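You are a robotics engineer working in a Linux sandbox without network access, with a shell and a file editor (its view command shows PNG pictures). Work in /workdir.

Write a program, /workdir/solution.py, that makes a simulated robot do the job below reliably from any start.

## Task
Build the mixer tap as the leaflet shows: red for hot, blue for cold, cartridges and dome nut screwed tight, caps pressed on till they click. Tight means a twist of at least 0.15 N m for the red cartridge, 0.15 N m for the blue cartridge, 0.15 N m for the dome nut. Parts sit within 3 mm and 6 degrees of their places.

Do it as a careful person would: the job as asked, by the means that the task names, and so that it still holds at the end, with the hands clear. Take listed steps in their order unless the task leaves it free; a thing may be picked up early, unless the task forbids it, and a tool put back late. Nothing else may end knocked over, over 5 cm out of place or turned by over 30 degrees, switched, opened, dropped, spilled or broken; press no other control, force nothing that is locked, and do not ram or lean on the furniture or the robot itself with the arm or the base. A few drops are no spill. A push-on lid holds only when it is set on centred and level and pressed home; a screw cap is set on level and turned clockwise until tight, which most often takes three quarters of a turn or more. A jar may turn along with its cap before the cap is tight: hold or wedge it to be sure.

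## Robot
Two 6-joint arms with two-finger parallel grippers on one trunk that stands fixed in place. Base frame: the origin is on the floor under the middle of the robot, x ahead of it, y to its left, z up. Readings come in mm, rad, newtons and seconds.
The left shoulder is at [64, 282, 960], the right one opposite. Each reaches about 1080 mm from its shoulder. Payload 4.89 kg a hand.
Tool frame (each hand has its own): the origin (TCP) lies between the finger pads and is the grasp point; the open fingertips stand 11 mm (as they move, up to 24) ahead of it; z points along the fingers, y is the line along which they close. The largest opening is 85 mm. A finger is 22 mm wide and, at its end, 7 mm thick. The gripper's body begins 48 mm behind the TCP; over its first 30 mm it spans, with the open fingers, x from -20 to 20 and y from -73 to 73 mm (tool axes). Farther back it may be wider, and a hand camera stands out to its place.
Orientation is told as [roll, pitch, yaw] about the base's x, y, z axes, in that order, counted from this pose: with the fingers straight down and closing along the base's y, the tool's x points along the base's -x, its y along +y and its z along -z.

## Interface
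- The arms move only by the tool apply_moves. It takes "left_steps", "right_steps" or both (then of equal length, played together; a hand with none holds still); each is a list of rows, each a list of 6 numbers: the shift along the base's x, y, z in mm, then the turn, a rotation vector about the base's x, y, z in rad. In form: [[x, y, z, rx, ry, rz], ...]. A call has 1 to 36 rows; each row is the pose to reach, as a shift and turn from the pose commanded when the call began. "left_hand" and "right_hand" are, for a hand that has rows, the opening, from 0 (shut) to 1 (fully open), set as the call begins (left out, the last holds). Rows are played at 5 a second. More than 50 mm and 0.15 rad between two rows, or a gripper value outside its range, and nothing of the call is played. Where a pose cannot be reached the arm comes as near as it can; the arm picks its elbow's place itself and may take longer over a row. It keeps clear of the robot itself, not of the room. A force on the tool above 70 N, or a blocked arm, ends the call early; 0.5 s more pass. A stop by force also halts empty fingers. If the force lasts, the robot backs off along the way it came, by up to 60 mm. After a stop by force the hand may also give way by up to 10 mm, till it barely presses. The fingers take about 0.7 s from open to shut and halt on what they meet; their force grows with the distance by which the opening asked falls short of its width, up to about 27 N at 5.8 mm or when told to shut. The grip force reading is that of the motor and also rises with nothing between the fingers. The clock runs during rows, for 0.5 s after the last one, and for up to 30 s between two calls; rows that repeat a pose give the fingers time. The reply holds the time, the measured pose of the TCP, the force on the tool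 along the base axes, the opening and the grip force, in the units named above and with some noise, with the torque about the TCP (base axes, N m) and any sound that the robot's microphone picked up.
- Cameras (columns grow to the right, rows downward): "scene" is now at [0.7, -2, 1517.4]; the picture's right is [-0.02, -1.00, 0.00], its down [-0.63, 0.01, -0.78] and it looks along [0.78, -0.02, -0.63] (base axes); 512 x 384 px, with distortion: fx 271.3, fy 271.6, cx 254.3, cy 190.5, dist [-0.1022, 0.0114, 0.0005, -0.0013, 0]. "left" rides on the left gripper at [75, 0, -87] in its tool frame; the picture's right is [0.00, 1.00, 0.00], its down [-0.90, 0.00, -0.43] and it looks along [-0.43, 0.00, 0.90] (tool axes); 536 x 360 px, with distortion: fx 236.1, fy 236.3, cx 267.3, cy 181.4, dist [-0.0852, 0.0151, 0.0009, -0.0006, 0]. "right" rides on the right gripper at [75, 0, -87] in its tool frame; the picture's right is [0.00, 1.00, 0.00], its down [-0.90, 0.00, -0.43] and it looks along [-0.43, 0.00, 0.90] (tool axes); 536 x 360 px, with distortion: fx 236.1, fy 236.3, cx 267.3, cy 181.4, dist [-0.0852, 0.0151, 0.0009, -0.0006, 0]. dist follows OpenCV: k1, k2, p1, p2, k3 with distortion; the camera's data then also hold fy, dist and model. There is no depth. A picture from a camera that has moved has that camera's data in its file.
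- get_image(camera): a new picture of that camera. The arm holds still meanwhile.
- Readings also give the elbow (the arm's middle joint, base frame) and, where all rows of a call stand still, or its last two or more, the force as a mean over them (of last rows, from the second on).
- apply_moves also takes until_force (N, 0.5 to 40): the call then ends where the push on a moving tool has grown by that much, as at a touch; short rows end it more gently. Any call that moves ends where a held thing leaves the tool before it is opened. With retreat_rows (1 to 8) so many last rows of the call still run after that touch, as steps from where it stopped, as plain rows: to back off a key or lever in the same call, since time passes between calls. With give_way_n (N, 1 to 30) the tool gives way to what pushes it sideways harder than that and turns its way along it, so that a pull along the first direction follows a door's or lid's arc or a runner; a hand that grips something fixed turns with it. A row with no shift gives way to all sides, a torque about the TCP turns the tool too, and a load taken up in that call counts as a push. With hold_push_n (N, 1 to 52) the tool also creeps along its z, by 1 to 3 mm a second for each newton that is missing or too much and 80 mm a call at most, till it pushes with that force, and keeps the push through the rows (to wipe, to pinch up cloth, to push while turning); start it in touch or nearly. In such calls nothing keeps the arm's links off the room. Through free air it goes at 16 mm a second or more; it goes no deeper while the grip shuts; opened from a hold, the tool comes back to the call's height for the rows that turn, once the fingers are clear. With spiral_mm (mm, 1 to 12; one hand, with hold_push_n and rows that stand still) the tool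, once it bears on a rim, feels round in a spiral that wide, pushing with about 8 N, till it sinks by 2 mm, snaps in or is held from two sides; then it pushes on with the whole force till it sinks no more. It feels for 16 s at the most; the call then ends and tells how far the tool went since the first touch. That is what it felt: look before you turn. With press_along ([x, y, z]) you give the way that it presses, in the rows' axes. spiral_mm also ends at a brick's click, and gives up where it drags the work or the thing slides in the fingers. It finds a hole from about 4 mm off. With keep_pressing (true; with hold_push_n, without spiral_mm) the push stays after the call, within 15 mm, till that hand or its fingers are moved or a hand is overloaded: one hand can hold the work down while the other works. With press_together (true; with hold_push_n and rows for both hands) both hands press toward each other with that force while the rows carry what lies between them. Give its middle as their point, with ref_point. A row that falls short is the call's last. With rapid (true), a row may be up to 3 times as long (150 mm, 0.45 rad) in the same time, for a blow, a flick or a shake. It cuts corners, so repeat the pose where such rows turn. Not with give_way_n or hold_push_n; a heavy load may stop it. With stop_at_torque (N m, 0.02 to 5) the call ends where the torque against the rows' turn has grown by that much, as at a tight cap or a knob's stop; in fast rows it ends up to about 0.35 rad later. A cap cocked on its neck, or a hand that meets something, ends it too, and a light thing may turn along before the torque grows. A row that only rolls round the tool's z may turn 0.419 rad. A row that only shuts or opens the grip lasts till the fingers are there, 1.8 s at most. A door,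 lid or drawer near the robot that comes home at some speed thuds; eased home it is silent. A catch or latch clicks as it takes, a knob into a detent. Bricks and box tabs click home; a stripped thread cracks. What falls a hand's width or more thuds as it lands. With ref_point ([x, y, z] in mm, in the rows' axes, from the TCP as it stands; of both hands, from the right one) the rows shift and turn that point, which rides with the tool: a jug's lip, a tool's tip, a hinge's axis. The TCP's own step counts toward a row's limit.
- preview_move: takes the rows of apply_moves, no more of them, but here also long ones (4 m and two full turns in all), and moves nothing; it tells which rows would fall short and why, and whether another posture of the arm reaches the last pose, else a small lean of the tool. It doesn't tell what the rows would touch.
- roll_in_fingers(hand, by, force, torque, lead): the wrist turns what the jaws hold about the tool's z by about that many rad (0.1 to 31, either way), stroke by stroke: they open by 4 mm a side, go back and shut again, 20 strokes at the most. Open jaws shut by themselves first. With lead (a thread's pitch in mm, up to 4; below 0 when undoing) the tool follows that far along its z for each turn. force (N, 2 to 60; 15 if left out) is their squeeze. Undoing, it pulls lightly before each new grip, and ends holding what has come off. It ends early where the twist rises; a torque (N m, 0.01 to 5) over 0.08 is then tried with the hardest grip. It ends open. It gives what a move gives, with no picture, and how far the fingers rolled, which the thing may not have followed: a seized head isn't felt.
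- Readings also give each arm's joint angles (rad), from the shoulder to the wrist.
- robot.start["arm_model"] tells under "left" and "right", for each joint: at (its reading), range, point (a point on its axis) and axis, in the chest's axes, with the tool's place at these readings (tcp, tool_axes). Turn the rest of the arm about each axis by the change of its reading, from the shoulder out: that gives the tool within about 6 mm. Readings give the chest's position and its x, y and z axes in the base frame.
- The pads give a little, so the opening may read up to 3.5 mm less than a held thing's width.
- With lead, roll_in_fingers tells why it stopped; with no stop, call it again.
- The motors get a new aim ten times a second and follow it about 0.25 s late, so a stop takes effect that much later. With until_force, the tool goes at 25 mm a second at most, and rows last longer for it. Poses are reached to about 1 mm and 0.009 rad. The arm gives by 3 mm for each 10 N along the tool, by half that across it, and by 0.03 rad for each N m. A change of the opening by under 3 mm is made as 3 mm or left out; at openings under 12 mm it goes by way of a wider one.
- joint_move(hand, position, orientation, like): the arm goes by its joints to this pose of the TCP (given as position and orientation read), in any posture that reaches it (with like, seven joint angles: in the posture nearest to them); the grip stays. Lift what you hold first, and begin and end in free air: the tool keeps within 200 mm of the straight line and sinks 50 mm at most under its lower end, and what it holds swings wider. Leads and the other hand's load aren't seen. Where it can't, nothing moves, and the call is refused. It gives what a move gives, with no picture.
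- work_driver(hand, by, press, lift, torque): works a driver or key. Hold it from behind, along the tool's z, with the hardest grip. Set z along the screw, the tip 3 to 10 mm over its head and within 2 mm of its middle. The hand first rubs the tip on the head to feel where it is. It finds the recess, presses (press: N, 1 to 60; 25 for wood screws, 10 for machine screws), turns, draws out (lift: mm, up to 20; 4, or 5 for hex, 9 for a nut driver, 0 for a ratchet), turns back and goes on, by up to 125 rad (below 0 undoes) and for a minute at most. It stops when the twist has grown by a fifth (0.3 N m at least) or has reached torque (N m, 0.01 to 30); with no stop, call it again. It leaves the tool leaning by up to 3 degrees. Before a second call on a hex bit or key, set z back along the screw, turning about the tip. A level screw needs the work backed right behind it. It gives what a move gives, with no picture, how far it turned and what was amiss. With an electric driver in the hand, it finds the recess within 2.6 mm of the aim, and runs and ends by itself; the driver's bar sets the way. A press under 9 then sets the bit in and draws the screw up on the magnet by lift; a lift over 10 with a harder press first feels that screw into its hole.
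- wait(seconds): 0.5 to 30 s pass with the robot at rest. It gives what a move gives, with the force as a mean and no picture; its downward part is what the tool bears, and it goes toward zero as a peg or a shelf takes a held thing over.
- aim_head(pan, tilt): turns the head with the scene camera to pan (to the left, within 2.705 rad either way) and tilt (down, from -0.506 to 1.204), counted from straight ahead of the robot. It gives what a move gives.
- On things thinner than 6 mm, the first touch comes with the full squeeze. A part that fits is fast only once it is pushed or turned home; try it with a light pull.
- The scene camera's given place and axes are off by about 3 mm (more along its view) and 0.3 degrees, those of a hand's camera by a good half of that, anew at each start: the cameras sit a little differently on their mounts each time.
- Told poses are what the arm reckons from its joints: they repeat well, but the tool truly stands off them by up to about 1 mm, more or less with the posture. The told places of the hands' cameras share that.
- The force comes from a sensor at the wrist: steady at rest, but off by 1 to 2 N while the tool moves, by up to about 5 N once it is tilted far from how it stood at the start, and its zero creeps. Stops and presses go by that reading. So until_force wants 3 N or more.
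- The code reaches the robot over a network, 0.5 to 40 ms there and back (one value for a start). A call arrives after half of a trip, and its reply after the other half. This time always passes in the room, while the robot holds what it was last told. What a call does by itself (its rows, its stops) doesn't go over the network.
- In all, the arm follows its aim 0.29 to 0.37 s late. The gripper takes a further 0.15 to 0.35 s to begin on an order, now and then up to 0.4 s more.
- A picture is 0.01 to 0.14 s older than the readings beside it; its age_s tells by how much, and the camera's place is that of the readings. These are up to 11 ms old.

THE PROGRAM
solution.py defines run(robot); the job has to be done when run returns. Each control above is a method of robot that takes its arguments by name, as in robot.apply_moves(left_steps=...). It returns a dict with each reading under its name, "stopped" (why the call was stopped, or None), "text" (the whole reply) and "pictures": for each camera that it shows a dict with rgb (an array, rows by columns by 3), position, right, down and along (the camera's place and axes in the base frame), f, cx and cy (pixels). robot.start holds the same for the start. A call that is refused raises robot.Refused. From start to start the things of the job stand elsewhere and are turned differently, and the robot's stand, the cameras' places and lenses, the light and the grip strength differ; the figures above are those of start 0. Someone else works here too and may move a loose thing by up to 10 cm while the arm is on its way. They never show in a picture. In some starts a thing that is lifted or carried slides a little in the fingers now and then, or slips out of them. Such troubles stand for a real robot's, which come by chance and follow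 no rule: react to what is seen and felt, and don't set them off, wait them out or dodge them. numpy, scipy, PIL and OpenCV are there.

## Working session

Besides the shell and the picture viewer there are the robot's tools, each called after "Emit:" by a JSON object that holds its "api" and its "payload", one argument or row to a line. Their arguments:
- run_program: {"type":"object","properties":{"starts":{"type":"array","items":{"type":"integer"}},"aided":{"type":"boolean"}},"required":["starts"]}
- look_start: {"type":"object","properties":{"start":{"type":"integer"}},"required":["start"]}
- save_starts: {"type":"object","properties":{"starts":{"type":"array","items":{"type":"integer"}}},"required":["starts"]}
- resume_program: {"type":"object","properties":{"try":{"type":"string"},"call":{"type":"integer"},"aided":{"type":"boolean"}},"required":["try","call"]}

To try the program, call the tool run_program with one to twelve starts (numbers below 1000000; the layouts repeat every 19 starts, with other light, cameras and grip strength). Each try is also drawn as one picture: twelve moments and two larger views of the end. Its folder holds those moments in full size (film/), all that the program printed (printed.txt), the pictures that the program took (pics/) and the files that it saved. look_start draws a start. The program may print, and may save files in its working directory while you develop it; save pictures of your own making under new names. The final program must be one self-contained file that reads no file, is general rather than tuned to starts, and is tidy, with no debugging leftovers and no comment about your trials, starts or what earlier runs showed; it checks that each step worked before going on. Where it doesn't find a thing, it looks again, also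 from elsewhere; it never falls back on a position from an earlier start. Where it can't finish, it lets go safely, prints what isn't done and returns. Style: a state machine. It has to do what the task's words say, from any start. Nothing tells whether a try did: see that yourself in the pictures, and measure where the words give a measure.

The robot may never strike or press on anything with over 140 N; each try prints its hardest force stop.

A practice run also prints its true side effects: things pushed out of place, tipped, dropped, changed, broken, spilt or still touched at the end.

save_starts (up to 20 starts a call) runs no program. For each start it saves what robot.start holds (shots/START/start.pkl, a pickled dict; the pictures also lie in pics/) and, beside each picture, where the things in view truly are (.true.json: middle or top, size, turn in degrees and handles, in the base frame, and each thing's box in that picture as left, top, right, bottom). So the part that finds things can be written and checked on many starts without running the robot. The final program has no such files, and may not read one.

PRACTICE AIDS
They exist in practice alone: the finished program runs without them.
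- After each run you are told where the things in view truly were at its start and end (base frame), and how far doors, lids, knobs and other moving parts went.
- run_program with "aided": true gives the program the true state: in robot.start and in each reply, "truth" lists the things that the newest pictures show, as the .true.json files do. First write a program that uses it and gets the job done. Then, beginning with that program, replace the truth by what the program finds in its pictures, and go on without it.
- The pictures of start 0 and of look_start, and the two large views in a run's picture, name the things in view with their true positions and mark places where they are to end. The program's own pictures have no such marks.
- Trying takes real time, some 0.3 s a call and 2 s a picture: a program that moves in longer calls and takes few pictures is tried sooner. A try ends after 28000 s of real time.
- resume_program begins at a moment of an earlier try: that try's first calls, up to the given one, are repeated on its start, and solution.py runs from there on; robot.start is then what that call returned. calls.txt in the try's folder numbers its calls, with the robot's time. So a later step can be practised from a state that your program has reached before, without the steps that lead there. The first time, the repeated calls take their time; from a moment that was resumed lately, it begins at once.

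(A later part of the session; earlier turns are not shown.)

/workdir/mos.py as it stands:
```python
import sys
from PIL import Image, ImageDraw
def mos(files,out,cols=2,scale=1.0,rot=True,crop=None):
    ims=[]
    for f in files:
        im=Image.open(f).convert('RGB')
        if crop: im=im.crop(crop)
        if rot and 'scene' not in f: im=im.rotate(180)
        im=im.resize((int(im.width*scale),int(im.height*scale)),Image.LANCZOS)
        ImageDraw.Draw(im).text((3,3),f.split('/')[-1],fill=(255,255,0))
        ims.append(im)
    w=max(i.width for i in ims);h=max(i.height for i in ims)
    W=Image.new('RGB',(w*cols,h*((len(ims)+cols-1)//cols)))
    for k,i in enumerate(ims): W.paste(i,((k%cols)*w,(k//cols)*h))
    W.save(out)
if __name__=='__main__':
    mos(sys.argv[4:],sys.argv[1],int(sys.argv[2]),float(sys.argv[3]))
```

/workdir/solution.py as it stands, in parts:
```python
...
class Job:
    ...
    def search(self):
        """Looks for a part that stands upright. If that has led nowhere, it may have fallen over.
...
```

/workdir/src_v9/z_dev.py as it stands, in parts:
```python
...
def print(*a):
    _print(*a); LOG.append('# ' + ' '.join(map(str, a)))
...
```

View /tmp/caps.png

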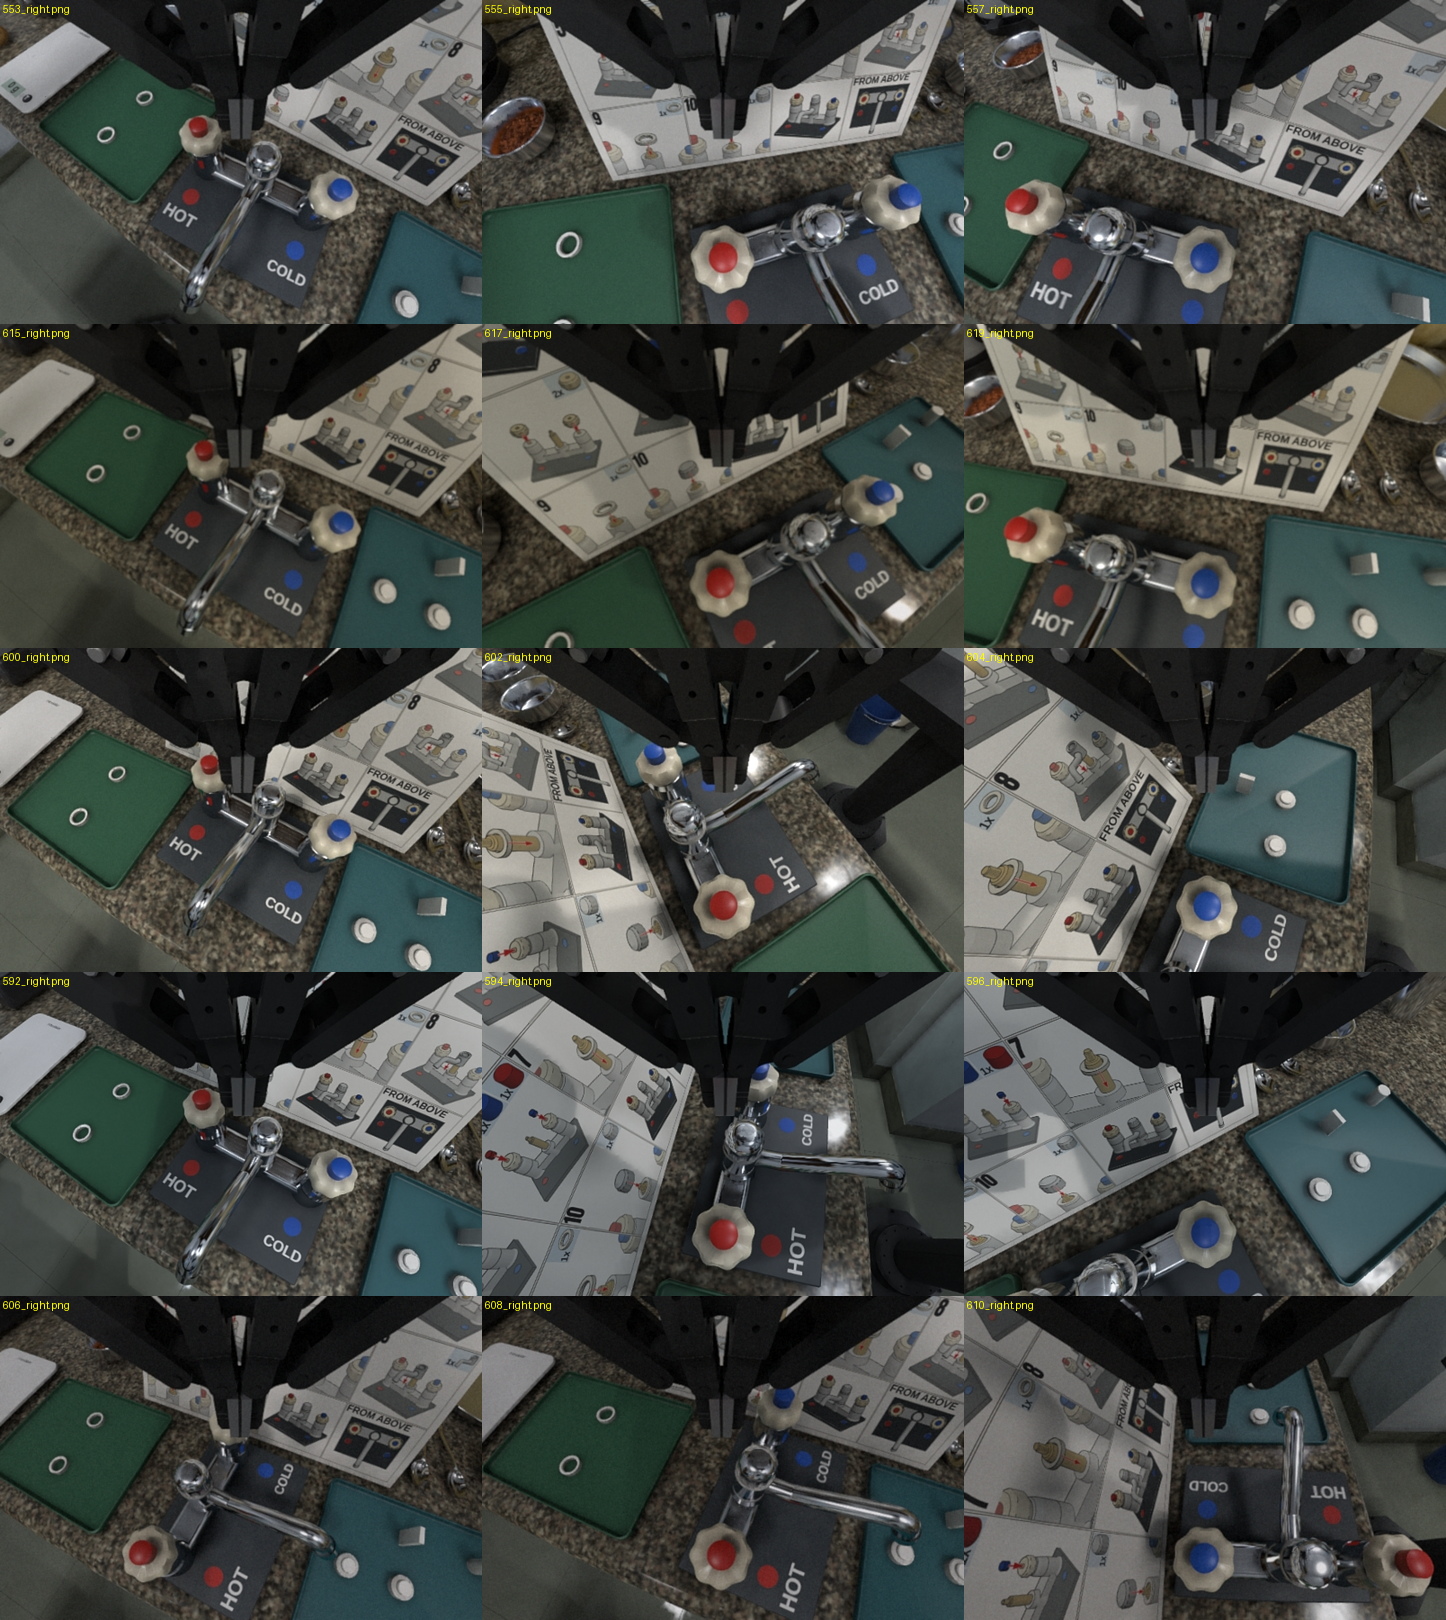

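View /tmp/rings.png

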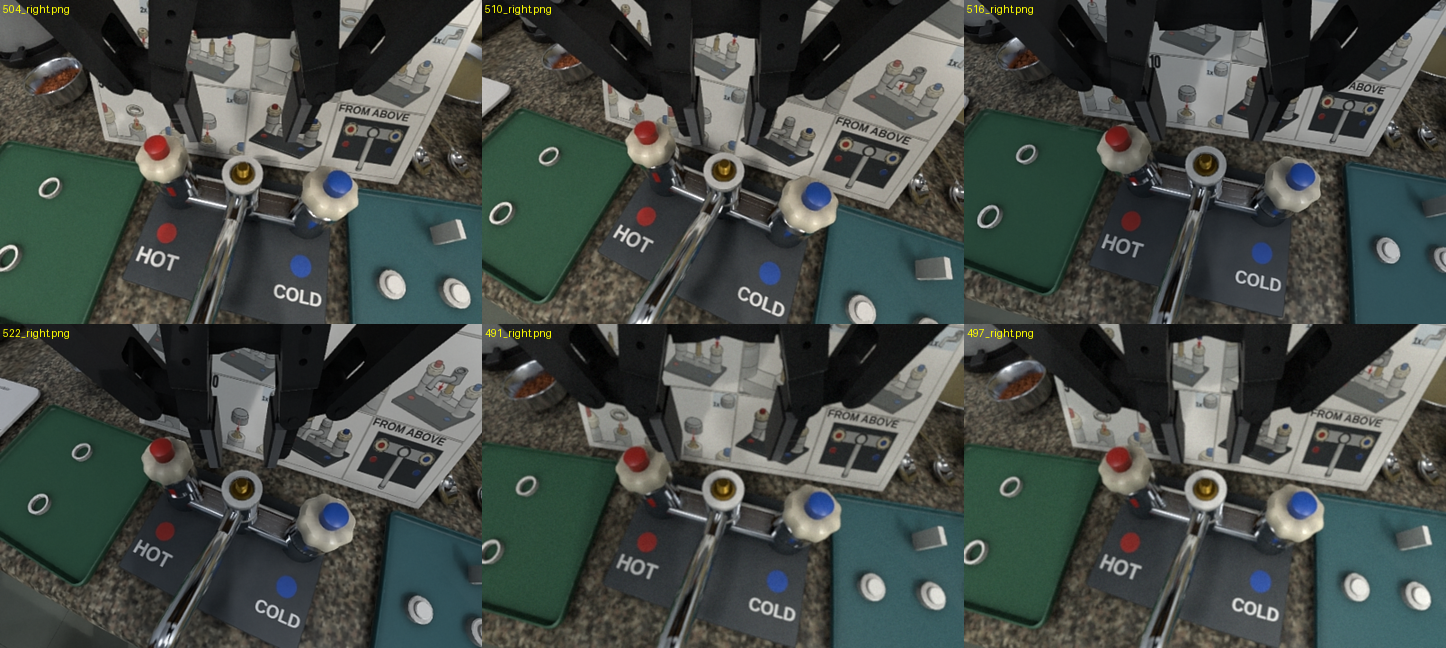

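View /workdir/runs/052_start171/film.png

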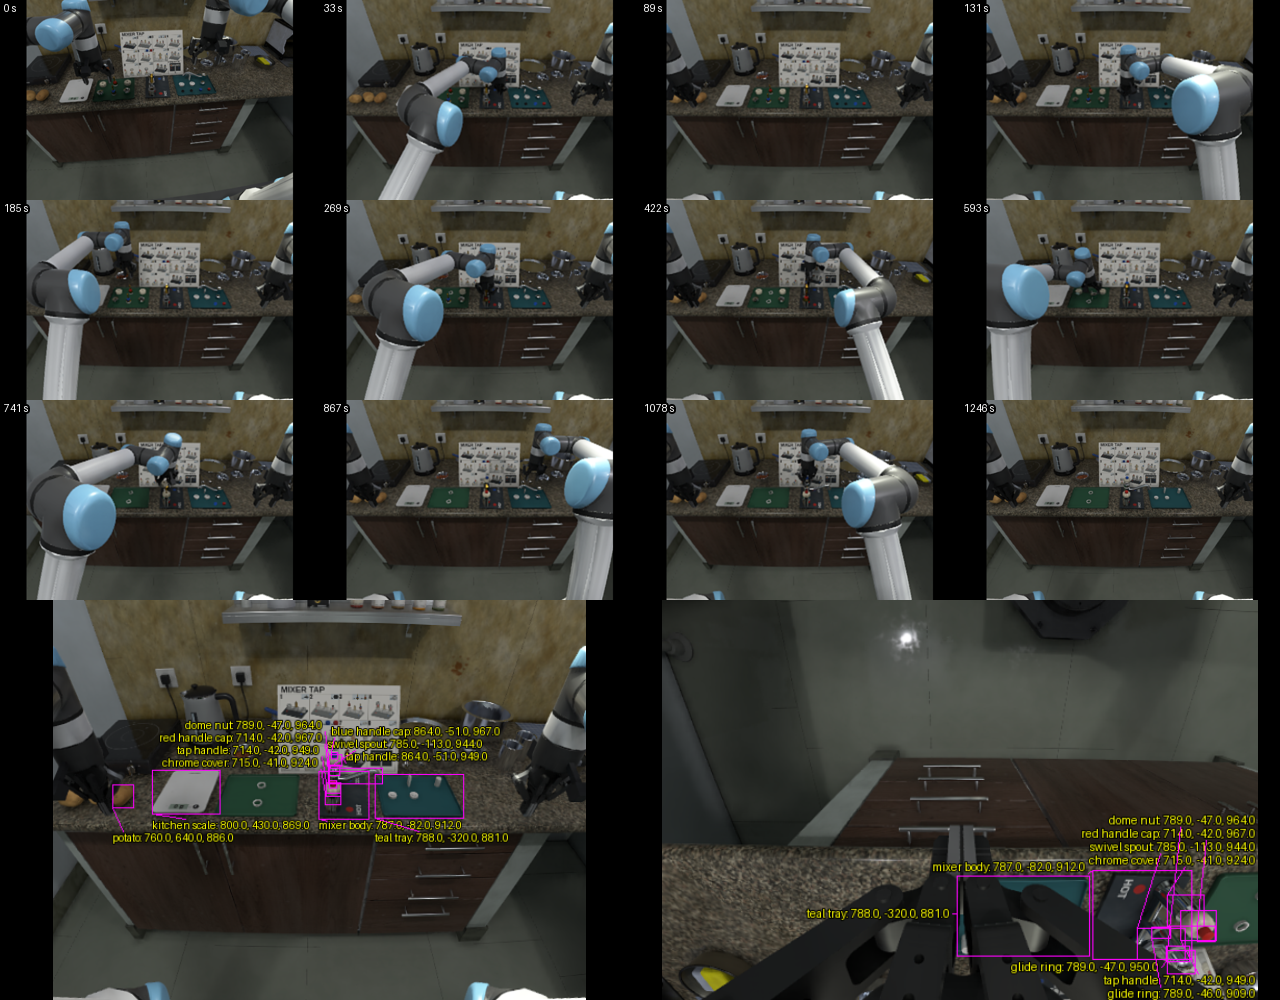

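```bash
cd /workdir && python - <<'E'
from mos import mos
d='runs/052_start171/pics/'
mos([d+'311_left.png',d+'317_left.png',d+'343_left.png',d+'421_right.png'],'/tmp/c.png',2,1.3)
E
sed -n 1,330p solution.py
```

```text
"""Assembles a mixer tap with two arms.

Lengths are in mm and angles in rad. x and y are those of the base frame; heights count from the worktop.
"""
import math
from collections import Counter, namedtuple
from contextlib import suppress
from dataclasses import dataclass, replace
from enum import Enum, auto
from functools import cache
from itertools import islice, product

import cv2
import numpy as np
from scipy import ndimage
from scipy.optimize import least_squares
from scipy.spatial.transform import Rotation

# ---------------------------------------------------------------- the tap

TRAY_FLOOR, TRAY_RIM, RIM_WIDTH = 4.0, 12.0, 4.0
TRAY_LENGTH, TRAY_DEPTH = 250.0, 205.0
LEAFLET_FOOT, LEAFLET_DOUBT = 116.0, 10.0    # the leaflet stands so far behind the trays' middle, or this much more
LEAFLET_LEAN = 0.55
PLATE_TOP = 12.0
PLATE_LENGTH, PLATE_DEPTH, PLATE_MIDDLE = 210.0, 150.0, 34.5
DOT_HEIGHT = 12.4
DOT_SIZE = 22.0
DOT_TO_AXIS = 53.1
HOT, POST, COLD = -75.0, 0.0, 75.0
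THREAD_LEAD = 1.5 / (2 * math.pi)
TUBE_RADIUS, TUBE_SLOPE = 8.5, 0.52


@dataclass(frozen=True, eq=False)
class Kind:
    """A sort of part. Its heights count from its foot."""
    name: str
    width: float            # between the fingers
    grip: float             # height of the fingertips
    columns: tuple          # the room it takes, as (offset along its heading, radius, top)
    gauge: tuple            # when it is home, fingers that open this wide meet something at this height
    rest: float = TRAY_FLOOR
    stand: tuple = ()       # the columns of what it rests on in its tray
    slack: float = 16.0     # by how much the fingers open wider to come round it
    faces: int = 0          # ways round in which it can be gripped; 0 for any
    squeeze: float = 0.0    # the opening asked for to hold it
    short: float = 0.0      # how far above its seat the hand stops, to let go, screw or press
    thin: bool = False
    threaded: bool = False

    @property
    def height(self):
        return max(top for offset, _, top in self.columns if offset == 0)

    @property
    def opening(self):
        return self.width + self.slack


SEAL = Kind("rubber seal", 19, 2.5, ((0, 10, 8),), (0, 16), squeeze=16, short=13.5, thin=True)
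RED_CARTRIDGE = Kind("red cartridge", 26, 10.0, ((0, 15, 19), (0, 11, 29), (0, 4, 65)), (14, 29),
                     stand=((0, 15, 6),), faces=6, short=4, threaded=True)
BLUE_CARTRIDGE = replace(RED_CARTRIDGE, name="blue cartridge")
COVER = Kind("chrome cover", 44, 8.0, ((0, 22, 28),), (15, 28))
HANDLE = Kind("tap handle", 46, 5.0, ((0, 23, 22),), (15, 22), faces=8)
RED_CAP = Kind("red handle cap", 19, 3.5, ((0, 10, 13),), (0, 13), short=1.5, thin=True)
BLUE_CAP = replace(RED_CAP, name="blue handle cap")
RING = Kind("glide ring", 35, -1.0, ((0, 18, 5),), (26, 5), rest=12, stand=((0, 14, 3),), short=1, thin=True)
SPOUT = Kind("swivel spout", 35, 27.0, ((0, 18, 36), *((d, 10, min(70, 15 + d / 2)) for d in range(25, 150, 12))),
             (26, 36), stand=((0, 10, 32), (85, 12, 38)), slack=10, faces=2)
NUT = Kind("dome nut", 33, 4.0, ((0, 17, 22),), (0, 22), short=10, threaded=True)
CAPS = (RED_CAP, BLUE_CAP)

# One step of the leaflet: where along the body the part goes, and its foot's height at first touch and when home.
Step = namedtuple("Step", "kind place mouth seat")
LEAFLET = (
    Step(SEAL, HOT, 50, 34), Step(SEAL, COLD, 50, 34),
    Step(RED_CARTRIDGE, HOT, 50, 43.5), Step(BLUE_CARTRIDGE, COLD, 50, 43.5),
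    Step(COVER, HOT, 108, 50), Step(COVER, COLD, 108, 50),
    Step(HANDLE, HOT, 108, 78), Step(HANDLE, COLD, 108, 78),
    Step(RED_CAP, HOT, 108, 101), Step(BLUE_CAP, COLD, 108, 101),
    Step(RING, POST, 105, 46), Step(SPOUT, POST, 105, 51), Step(RING, POST, 105, 87),
    Step(NUT, POST, 105, 92),
)
BODY_COLUMNS = ((HOT, 25, 50), (COLD, 25, 50), (-40, 18, 30), (40, 18, 30),
                (POST, 18, 46), (POST, 10, 92), (POST, 4, 105))

# ---------------------------------------------------------------- geometry

UP = np.array([0.0, 0.0, 1.0])


def wrap(angle, period=2 * math.pi):
    return (angle + period / 2) % period - period / 2


def heading(angle):
    return np.array([math.cos(angle), math.sin(angle), 0.0])


def unit(vectors):
    return vectors / (np.linalg.norm(vectors, axis=-1, keepdims=True) + 1e-9)


def at_height(point, height):
    return np.array([point[0], point[1], height], float)


def apart(a, b):
    return math.hypot(a[0] - b[0], a[1] - b[1])


@dataclass(eq=False)
class Part:
    kind: Kind
    foot: np.ndarray
    yaw: float = 0.0
    score: float = 0.0
    lean: np.ndarray = None     # the turn about its foot by which it is out of upright

    def columns(self, shape=None):
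        return [(*(self.foot + offset * heading(self.yaw))[:2], radius, self.foot[2] + top)
                for offset, radius, top in (self.kind.columns if shape is None else shape)]


class Slab(namedtuple("Slab", "at yaw length depth")):
    """A tray or the body's plate; at is the middle of the face that things rest on."""

    def inset(self, points):
        """How far inside the outline some points lie."""
        return np.minimum(self.length / 2 - abs((points - self.at) @ heading(self.yaw)),
                          self.depth / 2 - abs((points - self.at) @ heading(self.yaw + math.pi / 2)))

    def outline(self, inset):
        along = (self.length / 2 - inset) * heading(self.yaw)
        across = (self.depth / 2 - inset) * heading(self.yaw + math.pi / 2)
        shares = np.linspace(-1, 1, 60)[:, None]
        return at_height(self.at, TRAY_RIM) + np.vstack([side * one + shares * other for side in (-1, 1)
                                                         for one, other in ((along, across), (across, along))])


class Body(namedtuple("Body", "x y yaw")):
    """The middle post's place, and the way from the hot side to the cold side."""

    def point(self, along, height, front=0.0):
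        return at_height(self, height) + along * heading(self.yaw) + front * heading(self.front)

    @property
    def front(self):
        return self.yaw - math.pi / 2

    @property
    def plate(self):
        return Slab(self.point(POST, PLATE_TOP, PLATE_MIDDLE), self.yaw, PLATE_LENGTH, PLATE_DEPTH)

    def dots(self):
        return np.array([self.point(side, DOT_HEIGHT, DOT_TO_AXIS) for side in (HOT, COLD)])

    def columns(self):
        return [(*self.point(along, 0)[:2], radius, top) for along, radius, top in BODY_COLUMNS]


class Room(namedtuple("Room", "columns plate trays back")):
    """What is in the hand's way: upright columns (x, y, radius, top), the plate, the trays and the leaflet at back."""

    def only(self, keep):
        return self._replace(columns=[column for column in self.columns if keep(column)])

    def gap(self, points):
        """The least gap between some points and the columns."""
        x, y, radius, top = np.reshape(self.columns, (-1, 4)).T
        beside = np.hypot(points[:, :1] - x, points[:, 1:2] - y) - radius
        return np.maximum(beside, points[:, 2:] - top).min(initial=math.inf)

    def ground(self, points, margin=0.0):
        """The height of the ground under some points, with its raised edges widened by a margin."""
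        heights = np.where(self.plate.inset(points) > -margin, PLATE_TOP, 0.0)
        for tray in self.trays:
            inset = tray.inset(points)
            levels = np.select([inset > RIM_WIDTH + margin, inset > -margin], [TRAY_FLOOR, TRAY_RIM])
            heights = np.maximum(heights, levels)
        return heights

    def skyline(self, points):
        """The height of the ground or of what stands on it, under some points."""
        heights = self.ground(points)
        for x, y, radius, top in self.columns:
            heights = np.maximum(heights, top * (np.hypot(points[..., 0] - x, points[..., 1] - y) < radius))
        return heights

    def holds(self, points, margin):
        """Whether some points lie on the stretch of worktop that the job takes up, and this far from the leaflet."""
        sides = [slab.at[1] for slab in (self.plate, *self.trays)]
        front = self.back - LEAFLET_FOOT - TRAY_DEPTH / 2 - 25
        return ((points[..., 0] > front) & (points[..., 0] < self.back + LEAFLET_DOUBT - margin)
                & (abs(points[..., 1] - (max(sides) + min(sides)) / 2) < (np.ptp(sides) + TRAY_LENGTH) / 2))

    def admits(self, points):
        return (points[:, 2] > np.maximum(self.ground(points, 2.0), (points[:, 0] - self.back) / LEAFLET_LEAN)).all()


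class Pose(namedtuple("Pose", "at yaw tilt bank", defaults=(0.0,))):
    """A tool pose. The fingers lean by tilt towards the heading yaw, and close along a line that slopes by bank."""

    @classmethod
    def of(cls, at, axes):
        return cls(at, math.atan2(-axes[0, 1], axes[1, 1]), math.atan2(-axes[2, 0], -axes[2, 2]), math.asin(axes[2, 1]))

    @property
    def axes(self):
        (c, ct, cb), (s, st, sb) = map(math.cos, self[1:]), map(math.sin, self[1:])
        return np.array([[-c * ct - s * sb * st, -s * cb, c * st - s * sb * ct],
                         [-s * ct + c * sb * st, c * cb, s * st + c * sb * ct],
                         [-cb * st, sb, -cb * ct]])

    def carries(self, points):
        """Where points, given in the tool's axes, are."""
        return self.at + points @ self.axes.T

    def raised(self, by):
        return self._replace(at=self.at + by * UP)

    def backed(self, by):
        """The pose, moved up as steeply as it can be without moving along the line of closing."""
        return self._replace(at=self._replace(tilt=0.0).carries(-by * UP))

    def level_with(self, height):
        return self._replace(at=at_height(self.at, height))

    def plumb(self):
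        return Pose(self.at, self.yaw, 0.0)

    def turned(self, pivot, turn):
        return Pose.of(pivot + turn @ (self.at - pivot), turn @ self.axes)


def holding(foot, hold, yaw, tilt):
    """The pose that brings the point hold, given in the tool's axes, to foot."""
    return Pose(foot - Pose(None, yaw, tilt).axes @ hold, yaw, tilt)

# ---------------------------------------------------------------- the hand's shape


FINGER_HALF_WIDTH = 11.0
CAMERA_AT = np.array([75.0, 0.0, -87.0])
CAMERA_AXES = np.array([[0.0, 1.0, 0.0], [-0.903, 0.0, -0.43], [-0.43, 0.0, 0.903]]).T


def tip_length(opening):
    """How far the fingertips stand ahead of the TCP."""
    return math.sqrt(57.15 ** 2 - (opening / 2 - 4.9) ** 2) - 33.0


def tip_edge(opening, tilt):
    """The middle of the fingertips' lowest edge, in the tool's axes."""
    return np.array([FINGER_HALF_WIDTH * np.sign(tilt), 0.0, tip_length(opening)])


def finger_points(opening):
    inner, tip = opening / 2, tip_length(opening)
    knuckle = max(inner + 30, 62)
    outline = ((11, inner, 0), (11, inner + 7, 0), (11, inner + 7, 10), (11, inner + 7, 20), (11, inner + 8, 30),
               (15, inner + 18, 40), (18, inner + 30, 50), (20, (inner + 30 + knuckle) / 2, 62), (20, knuckle, 75))
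    return np.array([(across * x, side * y, tip - back) for x, y, back in outline
                     for side in (-1, 1) for across in (-1, -0.5, 0, 0.5, 1)])


def hand_points(opening):
    """Points on the outside of the fingers, the gripper's body, the wrist and the camera, in the tool's axes."""
    palm = [(x, y, -48) for x in (-20, 0, 20) for y in range(-40, 41, 10)]
    wrist = [radius * heading(a) - back * UP for a in np.arange(0, 2 * math.pi, 0.4)
             for radius, back in ((40, 78), (42, 110), (45, 150), (50, 190), (60, 240))]
    camera = [CAMERA_AT + (x, y, z) for x in (-20, -10, 0, 10, 20) for y in (-20, -10, 0, 10, 20) for z in (16, -20)]
    return np.vstack([finger_points(opening), palm, wrist, camera])


@cache
def closing_points(width, slack):
    """Points of the hand as it comes round a part, and of the fingers when they have closed on it."""
    return np.vstack([hand_points(width + slack), finger_points(width)])


def hand_pieces(opening):
    """Convex pieces that cover the hand in its own camera's picture."""
    inner, tip = opening / 2 - 1, tip_length(opening) + 1
    finger = ((inner, tip), (inner + 9, tip), (inner + 15, tip - 32), (inner, tip - 32))
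    link = ((inner, tip - 30), (inner + 25, tip - 32), (56, -58), (max(inner - 10, 0), -58))
    palm = ((0, -52), (40, -52), (40, -70), (0, -70))
    return [np.array([(x, side * y, z) for y, z in outline for x in (-12, 12)])
            for outline in (finger, link, palm) for side in (-1, 1)]


def nominal_hold(kind, tilt, raised=math.inf):
    """Where a part's foot, raised so far above the ground, lies in the tool's axes when it is well gripped."""
    lean = math.sin(tilt)
    across = (0.0 if kind is SPOUT else 14.0 if kind.thin else -6.0) * lean
    corner = max(kind.grip - 3.0 * abs(lean), 0.7 - raised)
    under_tips = kind.grip if kind is SPOUT else corner + FINGER_HALF_WIDTH * abs(lean) - across * lean
    return np.array([across, 0.0, tip_length(kind.width)]) - under_tips * Pose(None, 0.0, tilt).axes[2]

# ---------------------------------------------------------------- moving an arm


ROLL_LIMIT = 2.95
SPARE_REACH = 5.0
HAND_LENGTH = 242.0
LEFT_REST = np.array([450.0, 420.0, 260.0])
USUAL_WORKTOP = 860.0
STILL = np.zeros(6)


class Trouble(Exception):
    """Something kept a state from doing its work."""


class Slipped(Trouble):
    """What the fingers held has left them."""


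class Arm:
    def __init__(self, robot, side):
        self.robot, self.side = robot, side
        self.sign = 1.0 if side == "left" else -1.0
        self.reading = robot.start
        self.worktop = USUAL_WORKTOP
        self.mount, self.gains = np.zeros(6), np.ones(3)
        self.calibrated = self.parked = self.snapped = False
        self.aim_at, self.aim_axes, self.samples = self.position, self.axes, 0
```

View /tmp/c.png

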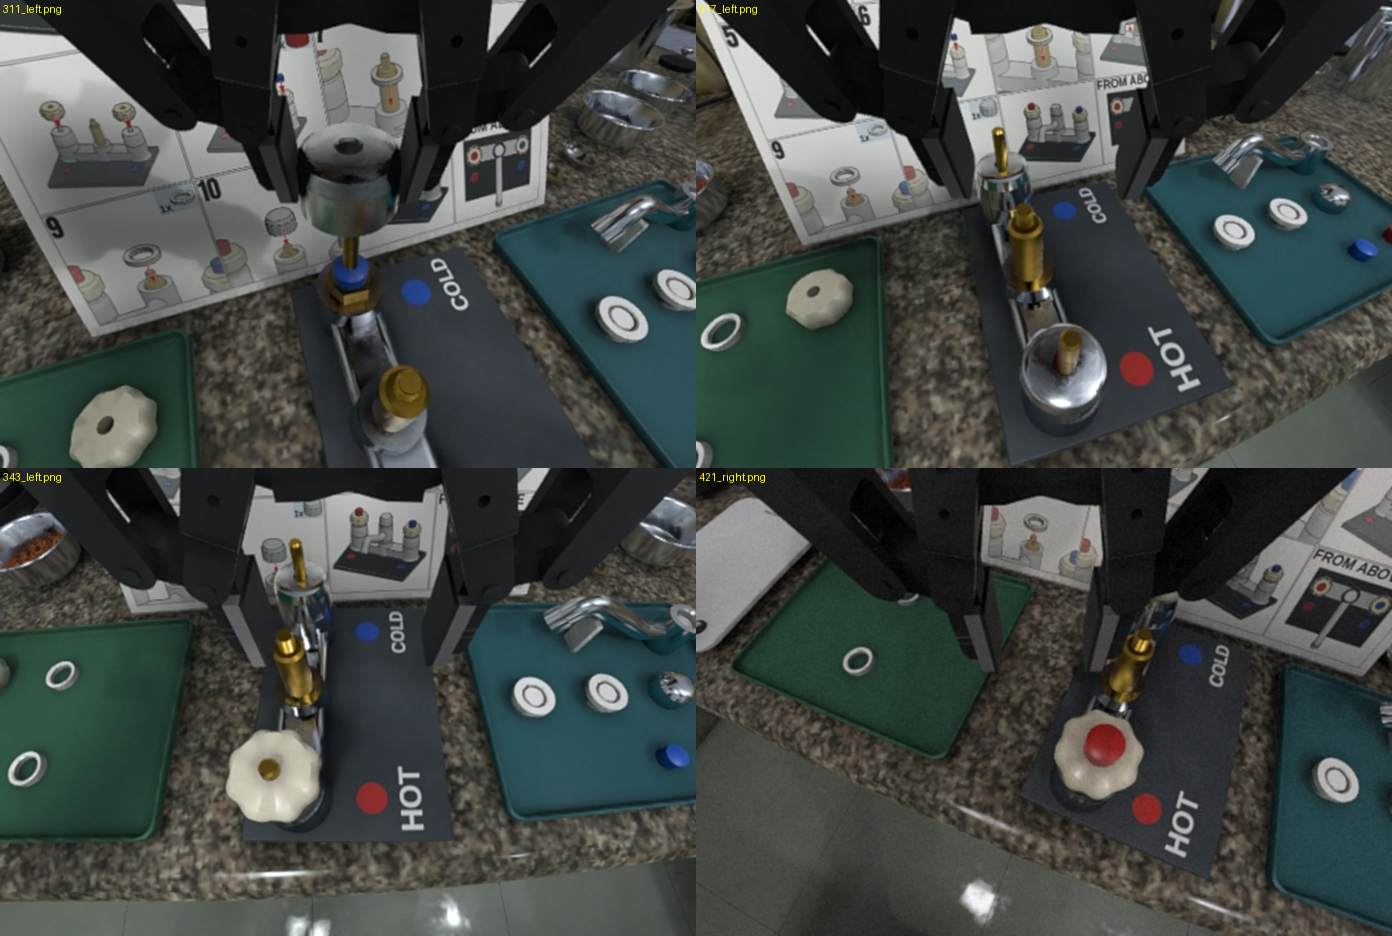

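```bash
cd /workdir && cmp solution.py final_v4.py && echo "solution.py is the tested file"; grep -nE "truth|open\(|pickle|imwrite|imread|\.save|np\.load|environ|TODO|debug|start [0-9]" solution.py; grep -c "print(" solution.py; ls runs/052_start172; sed -n 1,6p runs/052_start172/calls.txt | cut -c1-260; grep -n "0.26" runs/052_start172/calls.txt | cut -c1-260 | head -8
```

```text
solution.py is the tested file
3
calls.txt
film
film.png
pics
printed.txt
solution.py
1 1.9 s apply_moves
2 4.0 s apply_moves
3 5.0 s aim_head
4 5.0 s get_image
5 10.4 s apply_moves
6 10.4 s get_image
120:120 269.9 s apply_moves
```

```bash
cd /workdir && cat src/z_dev.py | head -90; ls -d runs/*/log.txt | tail -30; grep -n "def twist_about" -A8 solution.py
```

```text
# ================= dev
import json, pickle, time
KINDS = {k.name: k for k in (SEAL, RED_CARTRIDGE, BLUE_CARTRIDGE, COVER, HANDLE, RED_CAP, BLUE_CAP, RING, SPOUT, NUT)}
LOG = []; PICS = {}; CUR = {}; SUM = {'seat': [], 'gauge': [], 'w': [], 'spiral': [], 'other': []}
class Spy:
    def __init__(s, robot):
        s.r = robot; s.start = robot.start; s.Refused = robot.Refused; s.n = CALL0; s.last = {}
    def get_image(s, camera):
        r = s.r.get_image(camera=camera); s.n += 1; s.truth = r.get('truth')
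        job = CUR['job']; arm = job.arm
        PICS[len(PICS)] = dict(camera=camera, truth=r.get('truth'), mount=arm.mount.tolist(), gains=arm.gains.tolist(), trays=[[*t.at, t.yaw] for t in job.trays], worktop=arm.worktop, state=CUR.get('state'),
            done=job.done, at=arm.position.tolist(), axes=arm.axes.tolist(), w=arm.opening, hold=None if job.hold is None else list(job.hold), turned=job.turned,
            body=None if job.body is None else list(job.body), loose=[(p.kind.name, list(p.foot), p.yaw, float(p.score)) for p in job.loose])
        msg = ''
        if r.get('truth'):
            c = [t for t in r['truth'] if t['name'] == job.kind.name]
            if c:
                t = min(c, key=lambda t: apart(t['centre'], arm.position))
                rel = (np.array(t['centre']) - arm.position - arm.worktop * UP) @ arm.axes
                msg = f"{t['name']} {t['centre']} yaw {t.get('yaw')} tilt {t.get('tilt')} rel {rel.round(1)}"
        LOG.append(f"{s.n} pic #{len(PICS) - 1} {msg}")
        return r
    def __getattr__(s, name):
        def call(**kw):
            r = getattr(s.r, name)(**kw); s.n += 1
            h = 'left' if 'left_steps' in kw else 'right'
            rows = kw.get(h + '_steps', [[]])
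            opts = {k: (round(float(v), 2) if isinstance(v, float) else v) for k, v in kw.items() if not k.endswith('_steps') and k != 'press_along'}
            extra = [l[:150] for l in r['text'].split('\n') if not l.startswith(('stopped', 'left_', 'right_', 't:', 'chest', 'head', 'left joints', 'right joints'))]
            LOG.append(f"{s.n} t{r['t']} {h[0]} {len(rows)}r {np.round(rows[-1], 1).tolist()} {opts or ''} > {r[h + '_position']} {r[h + '_orientation']} F{r[h + '_ft_force']} T{r[h + '_wrist_torque']} w{r[h + '_grip_width']} {(r['stopped'] or '')[:90]} {extra or ''}")
            if 'spiral_mm' in kw: SUM['spiral'].append(CUR['job'].done)
            return r
        return call
_print = print
def print(*a):
    _print(*a); LOG.append('# ' + ' '.join(map(str, a)))
def _wrap_state(name):
    f = getattr(Job, name)
    def g(self):
        CUR['state'] = name
        LOG.append(f"== {name} {self.done} {self.kind.name}")
        if name in ('choose', 'search'): pickle.dump(dict(n=self.robot.n, body=tuple(self.body), done=self.done, stands=self.stands, trays=[tuple(t) for t in self.trays], last_seen=self.last_seen, loose=[(p.kind.name, p.foot, p.yaw, p.score) for p in self.loose], arms=[(a.mount, a.worktop, a.gains) for a in self.arms]), open(f'state_{self.robot.n}.pkl', 'wb'))
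        if name == 'seat': SUM['seat'].append(round(float(self.foot[2] - self.target[2]), 1)); LOG.append(f"   {(self.foot - self.target).round(1)}")
        r = f(self)
        if name == 'survey': LOG.append(f"   {[(a.mount.round(1).tolist(), round(a.worktop, 2)) for a in self.arms]} {np.round(self.body, 2)}"); SUM['other'].append(len(self.loose))
        if name in ('survey', 'search'): LOG.append('   ' + str([(p.kind.name[:8], p.foot.round().tolist(), round(float(p.score), 2)) for p in self.loose]))
        if name == 'grip': SUM['w'].append(self.arm.opening)
        if name == 'approach' and r is State.GRIP: LOG.append(f"   {self.arm.side} yaw {self.grasp.pose.yaw:.2f} tilt {math.degrees(self.grasp.pose.tilt):.0f} foot {self.grasp.part.foot.round(1)} {self.grasp.part.score:.2f}")
        return r
    setattr(Job, name, g)
for _s in State:
    if _s is not State.END: _wrap_state(_s.name.lower())
_touch, _head = Job.touch, Job.spout_heading
def touch(self, *a):
    e = _touch(self, *a); SUM['gauge'].append(round(float(e), 1)); LOG.append(f"   gauge {e:.1f}"); return e
def head(self):
    r = _head(self); SUM['other'].append(round(math.degrees(wrap(r[1] - self.body.front)), 1)); return r
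Job.touch, Job.spout_heading = touch, head
def run(robot):
    job = CUR['job'] = Job(Spy(robot))
    job.done = FIRST
    try:
        hook(job)
        job.run()
    finally:
        open('log.txt', 'w').write('\n'.join(LOG)); json.dump(PICS, open('pics.json', 'w')); json.dump(SUM, open('sum.json', 'w'))
def hook(job): pass
runs/038_start28/log.txt
runs/038_start3/log.txt
runs/038_start4/log.txt
runs/038_start5/log.txt
runs/038_start7/log.txt
runs/038_start8/log.txt
runs/039_start0/log.txt
runs/039_start1/log.txt
runs/039_start13/log.txt
runs/039_start2/log.txt
runs/039_start28/log.txt
runs/039_start3/log.txt
runs/039_start4/log.txt
runs/039_start5/log.txt
runs/040_start0/log.txt
runs/040_start1/log.txt
runs/040_start13/log.txt
runs/040_start14/log.txt
runs/040_start2/log.txt
runs/040_start28/log.txt
runs/040_start3/log.txt
runs/040_start4/log.txt
runs/040_start5/log.txt
runs/040_start7/log.txt
runs/041_start1/log.txt
runs/044_start135/log.txt
runs/050_start0/log.txt
runs/050_start13/log.txt
runs/050_start145/log.txt
runs/050_start2/log.txt
355:    def twist_about(self, point):
356-        """The torque on the tool about the upright line through a point."""
357-        return self.reading[self.side + "_wrist_torque"][2] + np.cross(self.position - point, self.force)[2] / 1000
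358-
359-    def posture(self, pose):
360-        """The reach to spare, the wrist's roll and the arm's bearing at a pose."""
361-        axes = pose.axes
362-        x, y, z = pose.at - HAND_LENGTH * axes[:, 2] - (60.0, 420.0 * self.sign, 960.0 - self.worktop)
363-        bearing = math.atan2(y, x) + math.asin(134.0 * self.sign / max(math.hypot(x, y), 140.0))
```

```bash
cd /workdir && diff <(sed -n '/def screw/,/def release/p' runs/040_start0/solution.py) <(sed -n '/def screw/,/def release/p' solution.py) && echo "screw state unchanged"; python - <<'E'
import re,glob,numpy as np
vals=[]
for f in sorted(glob.glob('runs/0[34][0-9]_start*/log.txt')):
    if not re.search(r'0(38|39|40)_',f): continue
    L=open(f).read().split('\n')
    for i,l in enumerate(L):
        if l.startswith('== screw'):
            blk=[]
            for m in L[i+1:]:
                if m.startswith('=='): break
                blk.append(m)
            idx=[k for k,m in enumerate(blk) if "'stop_at_torque': 0.26" in m]
            if not idx: continue
            T=lambda m: float(re.search(r'T\[[^,]+, [^,]+, ([^\]]+)\]',m).group(1))
            k=idx[-1]
            vals.append((round(abs(T(blk[k])-T(blk[k+1])),2),f.split('/')[1],l))
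v=np.array([x[0] for x in vals]); print(len(v), v.min(), np.median(v), v.max()); print(sorted(vals)[:5])
E
```

```text
screw state unchanged
64 0.0 0.27 0.29
[(0.0, '038_start2', '== screw 13 dome nut'), (0.03, '038_start13', '== screw 13 dome nut'), (0.03, '038_start7', '== screw 13 dome nut'), (0.04, '038_start5', '== screw 13 dome nut'), (0.13, '040_start13', '== screw 13 dome nut')]
```

```bash
cd /workdir && python - <<'E'
import re,glob,numpy as np
def vec(m,k): return np.array(eval(re.search(k+r'(\[[^\]]+\])',m).group(1)))
for name in ['038_start2','038_start13','038_start7','038_start5','040_start13']:
    L=open(f'runs/{name}/log.txt').read().split('\n')
    for i,l in enumerate(L):
        if l.startswith('== screw 13'):
            blk=[]
            for m in L[i+1:]:
                if m.startswith('=='): break
                blk.append(m)
            print(name, len(blk))
            idx=[k for k,m in enumerate(blk) if "'stop_at_torque'" in m][-4:]
            for k in idx:
                m=blk[k]
                print('   ', m.split()[0], re.search(r"'stop_at_torque': ([\d.]+)",m).group(1), m[m.index('>'):][:190])
                print('        next', blk[k+1][blk[k+1].index('>'):][:120] if k+1<len(blk) and '>' in blk[k+1] else '')
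E
```

```text
038_start2 46
    582 0.13 > [680.0, -110.2, 980.5] [0.002, -0.003, 0.202] F[4.0, 4.0, -0.1] T[-0.11, 0.12, 0.06] w31.9  
        next > [678.8, -110.7, 979.7] [0.002, 0.004, -2.62] F[1.9, 2.2, 0.4] T[-0.2, 0.28, -0.16] w31.9 stopped in row 30 (right hand
    583 0.13 > [678.8, -110.7, 979.7] [0.002, 0.004, -2.62] F[1.9, 2.2, 0.4] T[-0.2, 0.28, -0.16] w31.9 stopped in row 30 (right hand): the torque grew by the amount asked; the commanded pose is 
        next > [678.9, -110.7, 979.7] [0.001, 0.004, -2.611] F[1.9, 0.7, 0.1] T[-0.11, 0.25, 0.03] w49.6  
    588 0.26 > [678.5, -110.6, 980.0] [0.003, 0.0, 0.215] F[1.2, 2.2, -0.3] T[-0.18, 0.16, -0.09] w32.9 stopped in row 6 (right hand): the torque grew by the amount asked; the commanded pose is  
        next > [678.5, -110.7, 980.0] [0.003, 0.0, 0.224] F[1.2, 1.2, -0.5] T[-0.18, 0.17, 0.04] w49.3  
    592 0.26 > [678.6, -110.6, 980.1] [-0.002, -0.003, 0.215] F[1.6, 1.4, 0.3] T[-0.02, 0.21, 0.02] w31.9 stopped in row 7 (right hand): the torque grew by the amount asked; the commanded pose is  
        next > [678.6, -110.5, 980.1] [-0.002, -0.003, 0.216] F[1.6, 0.2, 0.2] T[-0.05, 0.21, 0.02] w48.7  
038_start13 69
    571 0.13 > [845.5, -29.1, 980.8] [-0.002, -0.086, -0.808] F[-5.1, -2.7, -0.8] T[0.04, 0.06, 0.02] w32.1  
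        next > [845.5, -29.2, 980.8] [-0.002, -0.085, -0.81] F[0.4, 0.0, -0.8] T[0.01, 0.03, 0.0] w49.1  
    575 0.13 > [845.1, -31.1, 980.8] [0.002, -0.084, 0.286] F[1.8, -0.5, -0.5] T[0.1, 0.18, -0.18] w32.1 stopped in row 16 (right hand): the torque grew by the amount asked; the commanded pose is 
        next > [845.1, -31.2, 980.9] [0.002, -0.084, 0.295] F[1.5, -0.6, -0.2] T[0.11, 0.2, 0.02] w49.1  
    579 0.26 > [846.8, -33.2, 980.5] [0.002, -0.084, 1.618] F[0.3, -0.5, -0.6] T[0.06, 0.23, -0.09] w32.8 stopped in row 4 (right hand): the torque grew by the amount asked; the commanded pose is  
        next > [846.8, -33.2, 980.5] [0.002, -0.084, 1.627] F[2.1, 0.0, -0.1] T[0.04, 0.3, 0.04] w48.9  
    583 0.26 > [847.1, -33.8, 980.3] [0.002, -0.091, 1.675] F[1.3, 0.0, 0.1] T[0.11, 0.14, 0.0] w32.3 stopped in row 3 (right hand): the torque grew by the amount asked; the commanded pose is  
        next > [847.1, -33.8, 980.3] [0.004, -0.091, 1.675] F[1.2, -0.4, -0.3] T[0.1, 0.14, 0.03] w49.6  
038_start7 46
    570 0.13 > [655.1, -170.2, 980.6] [0.0, -0.005, 0.131] F[6.0, 1.5, 0.3] T[-0.18, -0.25, 0.02] w31.9  
        next > [653.9, -170.5, 980.1] [-0.002, 0.001, -2.663] F[0.1, 1.6, 0.7] T[-0.22, -0.07, -0.19] w31.9 stopped in row 30 (right 
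    571 0.13 > [653.9, -170.5, 980.1] [-0.002, 0.001, -2.663] F[0.1, 1.6, 0.7] T[-0.22, -0.07, -0.19] w31.9 stopped in row 30 (right hand): the torque grew by the amount asked; the commanded pose is 
        next > [653.9, -170.5, 980.1] [-0.002, 0.002, -2.656] F[-0.7, 1.1, 0.3] T[-0.16, -0.12, -0.01] w49.3  
    576 0.26 > [653.7, -170.4, 980.3] [0.002, 0.0, 0.169] F[-0.3, 1.2, 0.7] T[-0.18, -0.08, -0.15] w32.8 stopped in row 5 (right hand): the torque grew by the amount asked; the commanded pose is  
        next > [653.7, -170.4, 980.3] [0.002, 0.0, 0.178] F[0.1, 1.4, 0.5] T[-0.2, -0.02, -0.01] w48.8  
    580 0.26 > [653.6, -170.4, 980.4] [0.002, 0.0, 0.223] F[0.0, 1.9, 0.7] T[-0.29, -0.04, -0.04] w32.3 stopped in row 3 (right hand): the torque grew by the amount asked; the commanded pose is  
        next > [653.6, -170.4, 980.4] [0.002, 0.0, 0.232] F[0.6, 2.1, 0.1] T[-0.31, 0.06, -0.01] w49.5  
038_start5 46
    518 0.13 > [757.6, -65.7, 981.2] [-0.004, 0.009, 0.208] F[-3.2, -2.0, 1.2] T[-0.12, -0.06, 0.03] w32.0  
        next > [757.6, -65.7, 980.6] [-0.002, -0.005, -2.587] F[-0.4, 0.6, 0.7] T[-0.13, -0.09, -0.18] w32.0 stopped in row 30 (right
    519 0.13 > [757.6, -65.7, 980.6] [-0.002, -0.005, -2.587] F[-0.4, 0.6, 0.7] T[-0.13, -0.09, -0.18] w32.0 stopped in row 30 (right hand): the torque grew by the amount asked; the commanded pose is 
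        next > [757.5, -65.7, 980.7] [-0.002, -0.005, -2.576] F[-0.7, 1.0, 0.6] T[-0.15, -0.12, 0.01] w49.1  
    524 0.26 > [758.0, -65.8, 980.0] [0.0, 0.004, 0.25] F[-0.5, 0.9, 1.0] T[-0.12, -0.08, -0.18] w32.8 stopped in row 5 (right hand): the torque grew by the amount asked; the commanded pose is  
        next > [758.0, -65.8, 980.0] [0.0, 0.004, 0.255] F[-0.4, 1.0, 1.0] T[-0.13, -0.09, -0.02] w49.1  
    528 0.26 > [758.1, -65.4, 980.4] [-0.003, -0.003, 0.339] F[-0.7, 0.2, 0.8] T[-0.07, -0.12, -0.07] w32.4 stopped in row 3 (right hand): the torque grew by the amount asked; the commanded pose is  
        next > [758.1, -65.4, 980.4] [-0.004, -0.004, 0.341] F[-0.8, 0.6, 0.4] T[-0.09, -0.13, -0.03] w48.8  
040_start13 69
    660 0.13 > [845.4, -28.7, 980.9] [-0.002, -0.085, -0.805] F[-4.3, -1.6, -1.1] T[0.24, 0.14, 0.03] w32.3  
        next > [845.4, -28.8, 980.9] [0.0, -0.086, -0.806] F[0.5, -1.2, -1.3] T[0.19, 0.04, 0.02] w48.9  
    664 0.13 > [844.6, -31.4, 980.3] [0.003, -0.084, 0.426] F[-0.1, -0.8, -0.6] T[0.13, 0.1, -0.11] w32.1 stopped in row 15 (right hand): the torque grew by the amount asked; the commanded pose is 
        next > [844.6, -31.5, 980.4] [0.004, -0.083, 0.427] F[0.8, -0.3, -0.4] T[0.07, 0.11, 0.02] w49.1  
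    668 0.26 > [847.0, -33.0, 980.2] [0.004, -0.087, 1.543] F[0.6, -0.2, -0.5] T[0.06, 0.14, -0.1] w32.8 stopped in row 7 (right hand): the torque grew by the amount asked; the commanded pose is  
        next > [847.0, -33.0, 980.2] [0.004, -0.087, 1.552] F[1.1, -0.4, -0.3] T[0.08, 0.15, 0.05] w49.1  
    672 0.26 > [846.7, -32.9, 980.5] [0.0, -0.087, 1.56] F[0.4, 0.1, 0.2] T[0.03, 0.16, -0.1] w32.8 stopped in row 6 (right hand): the torque grew by the amount asked; the commanded pose is  
        next > [846.7, -33.0, 980.4] [0.0, -0.087, 1.569] F[1.2, -0.2, -0.4] T[0.05, 0.17, 0.03] w48.9  
```

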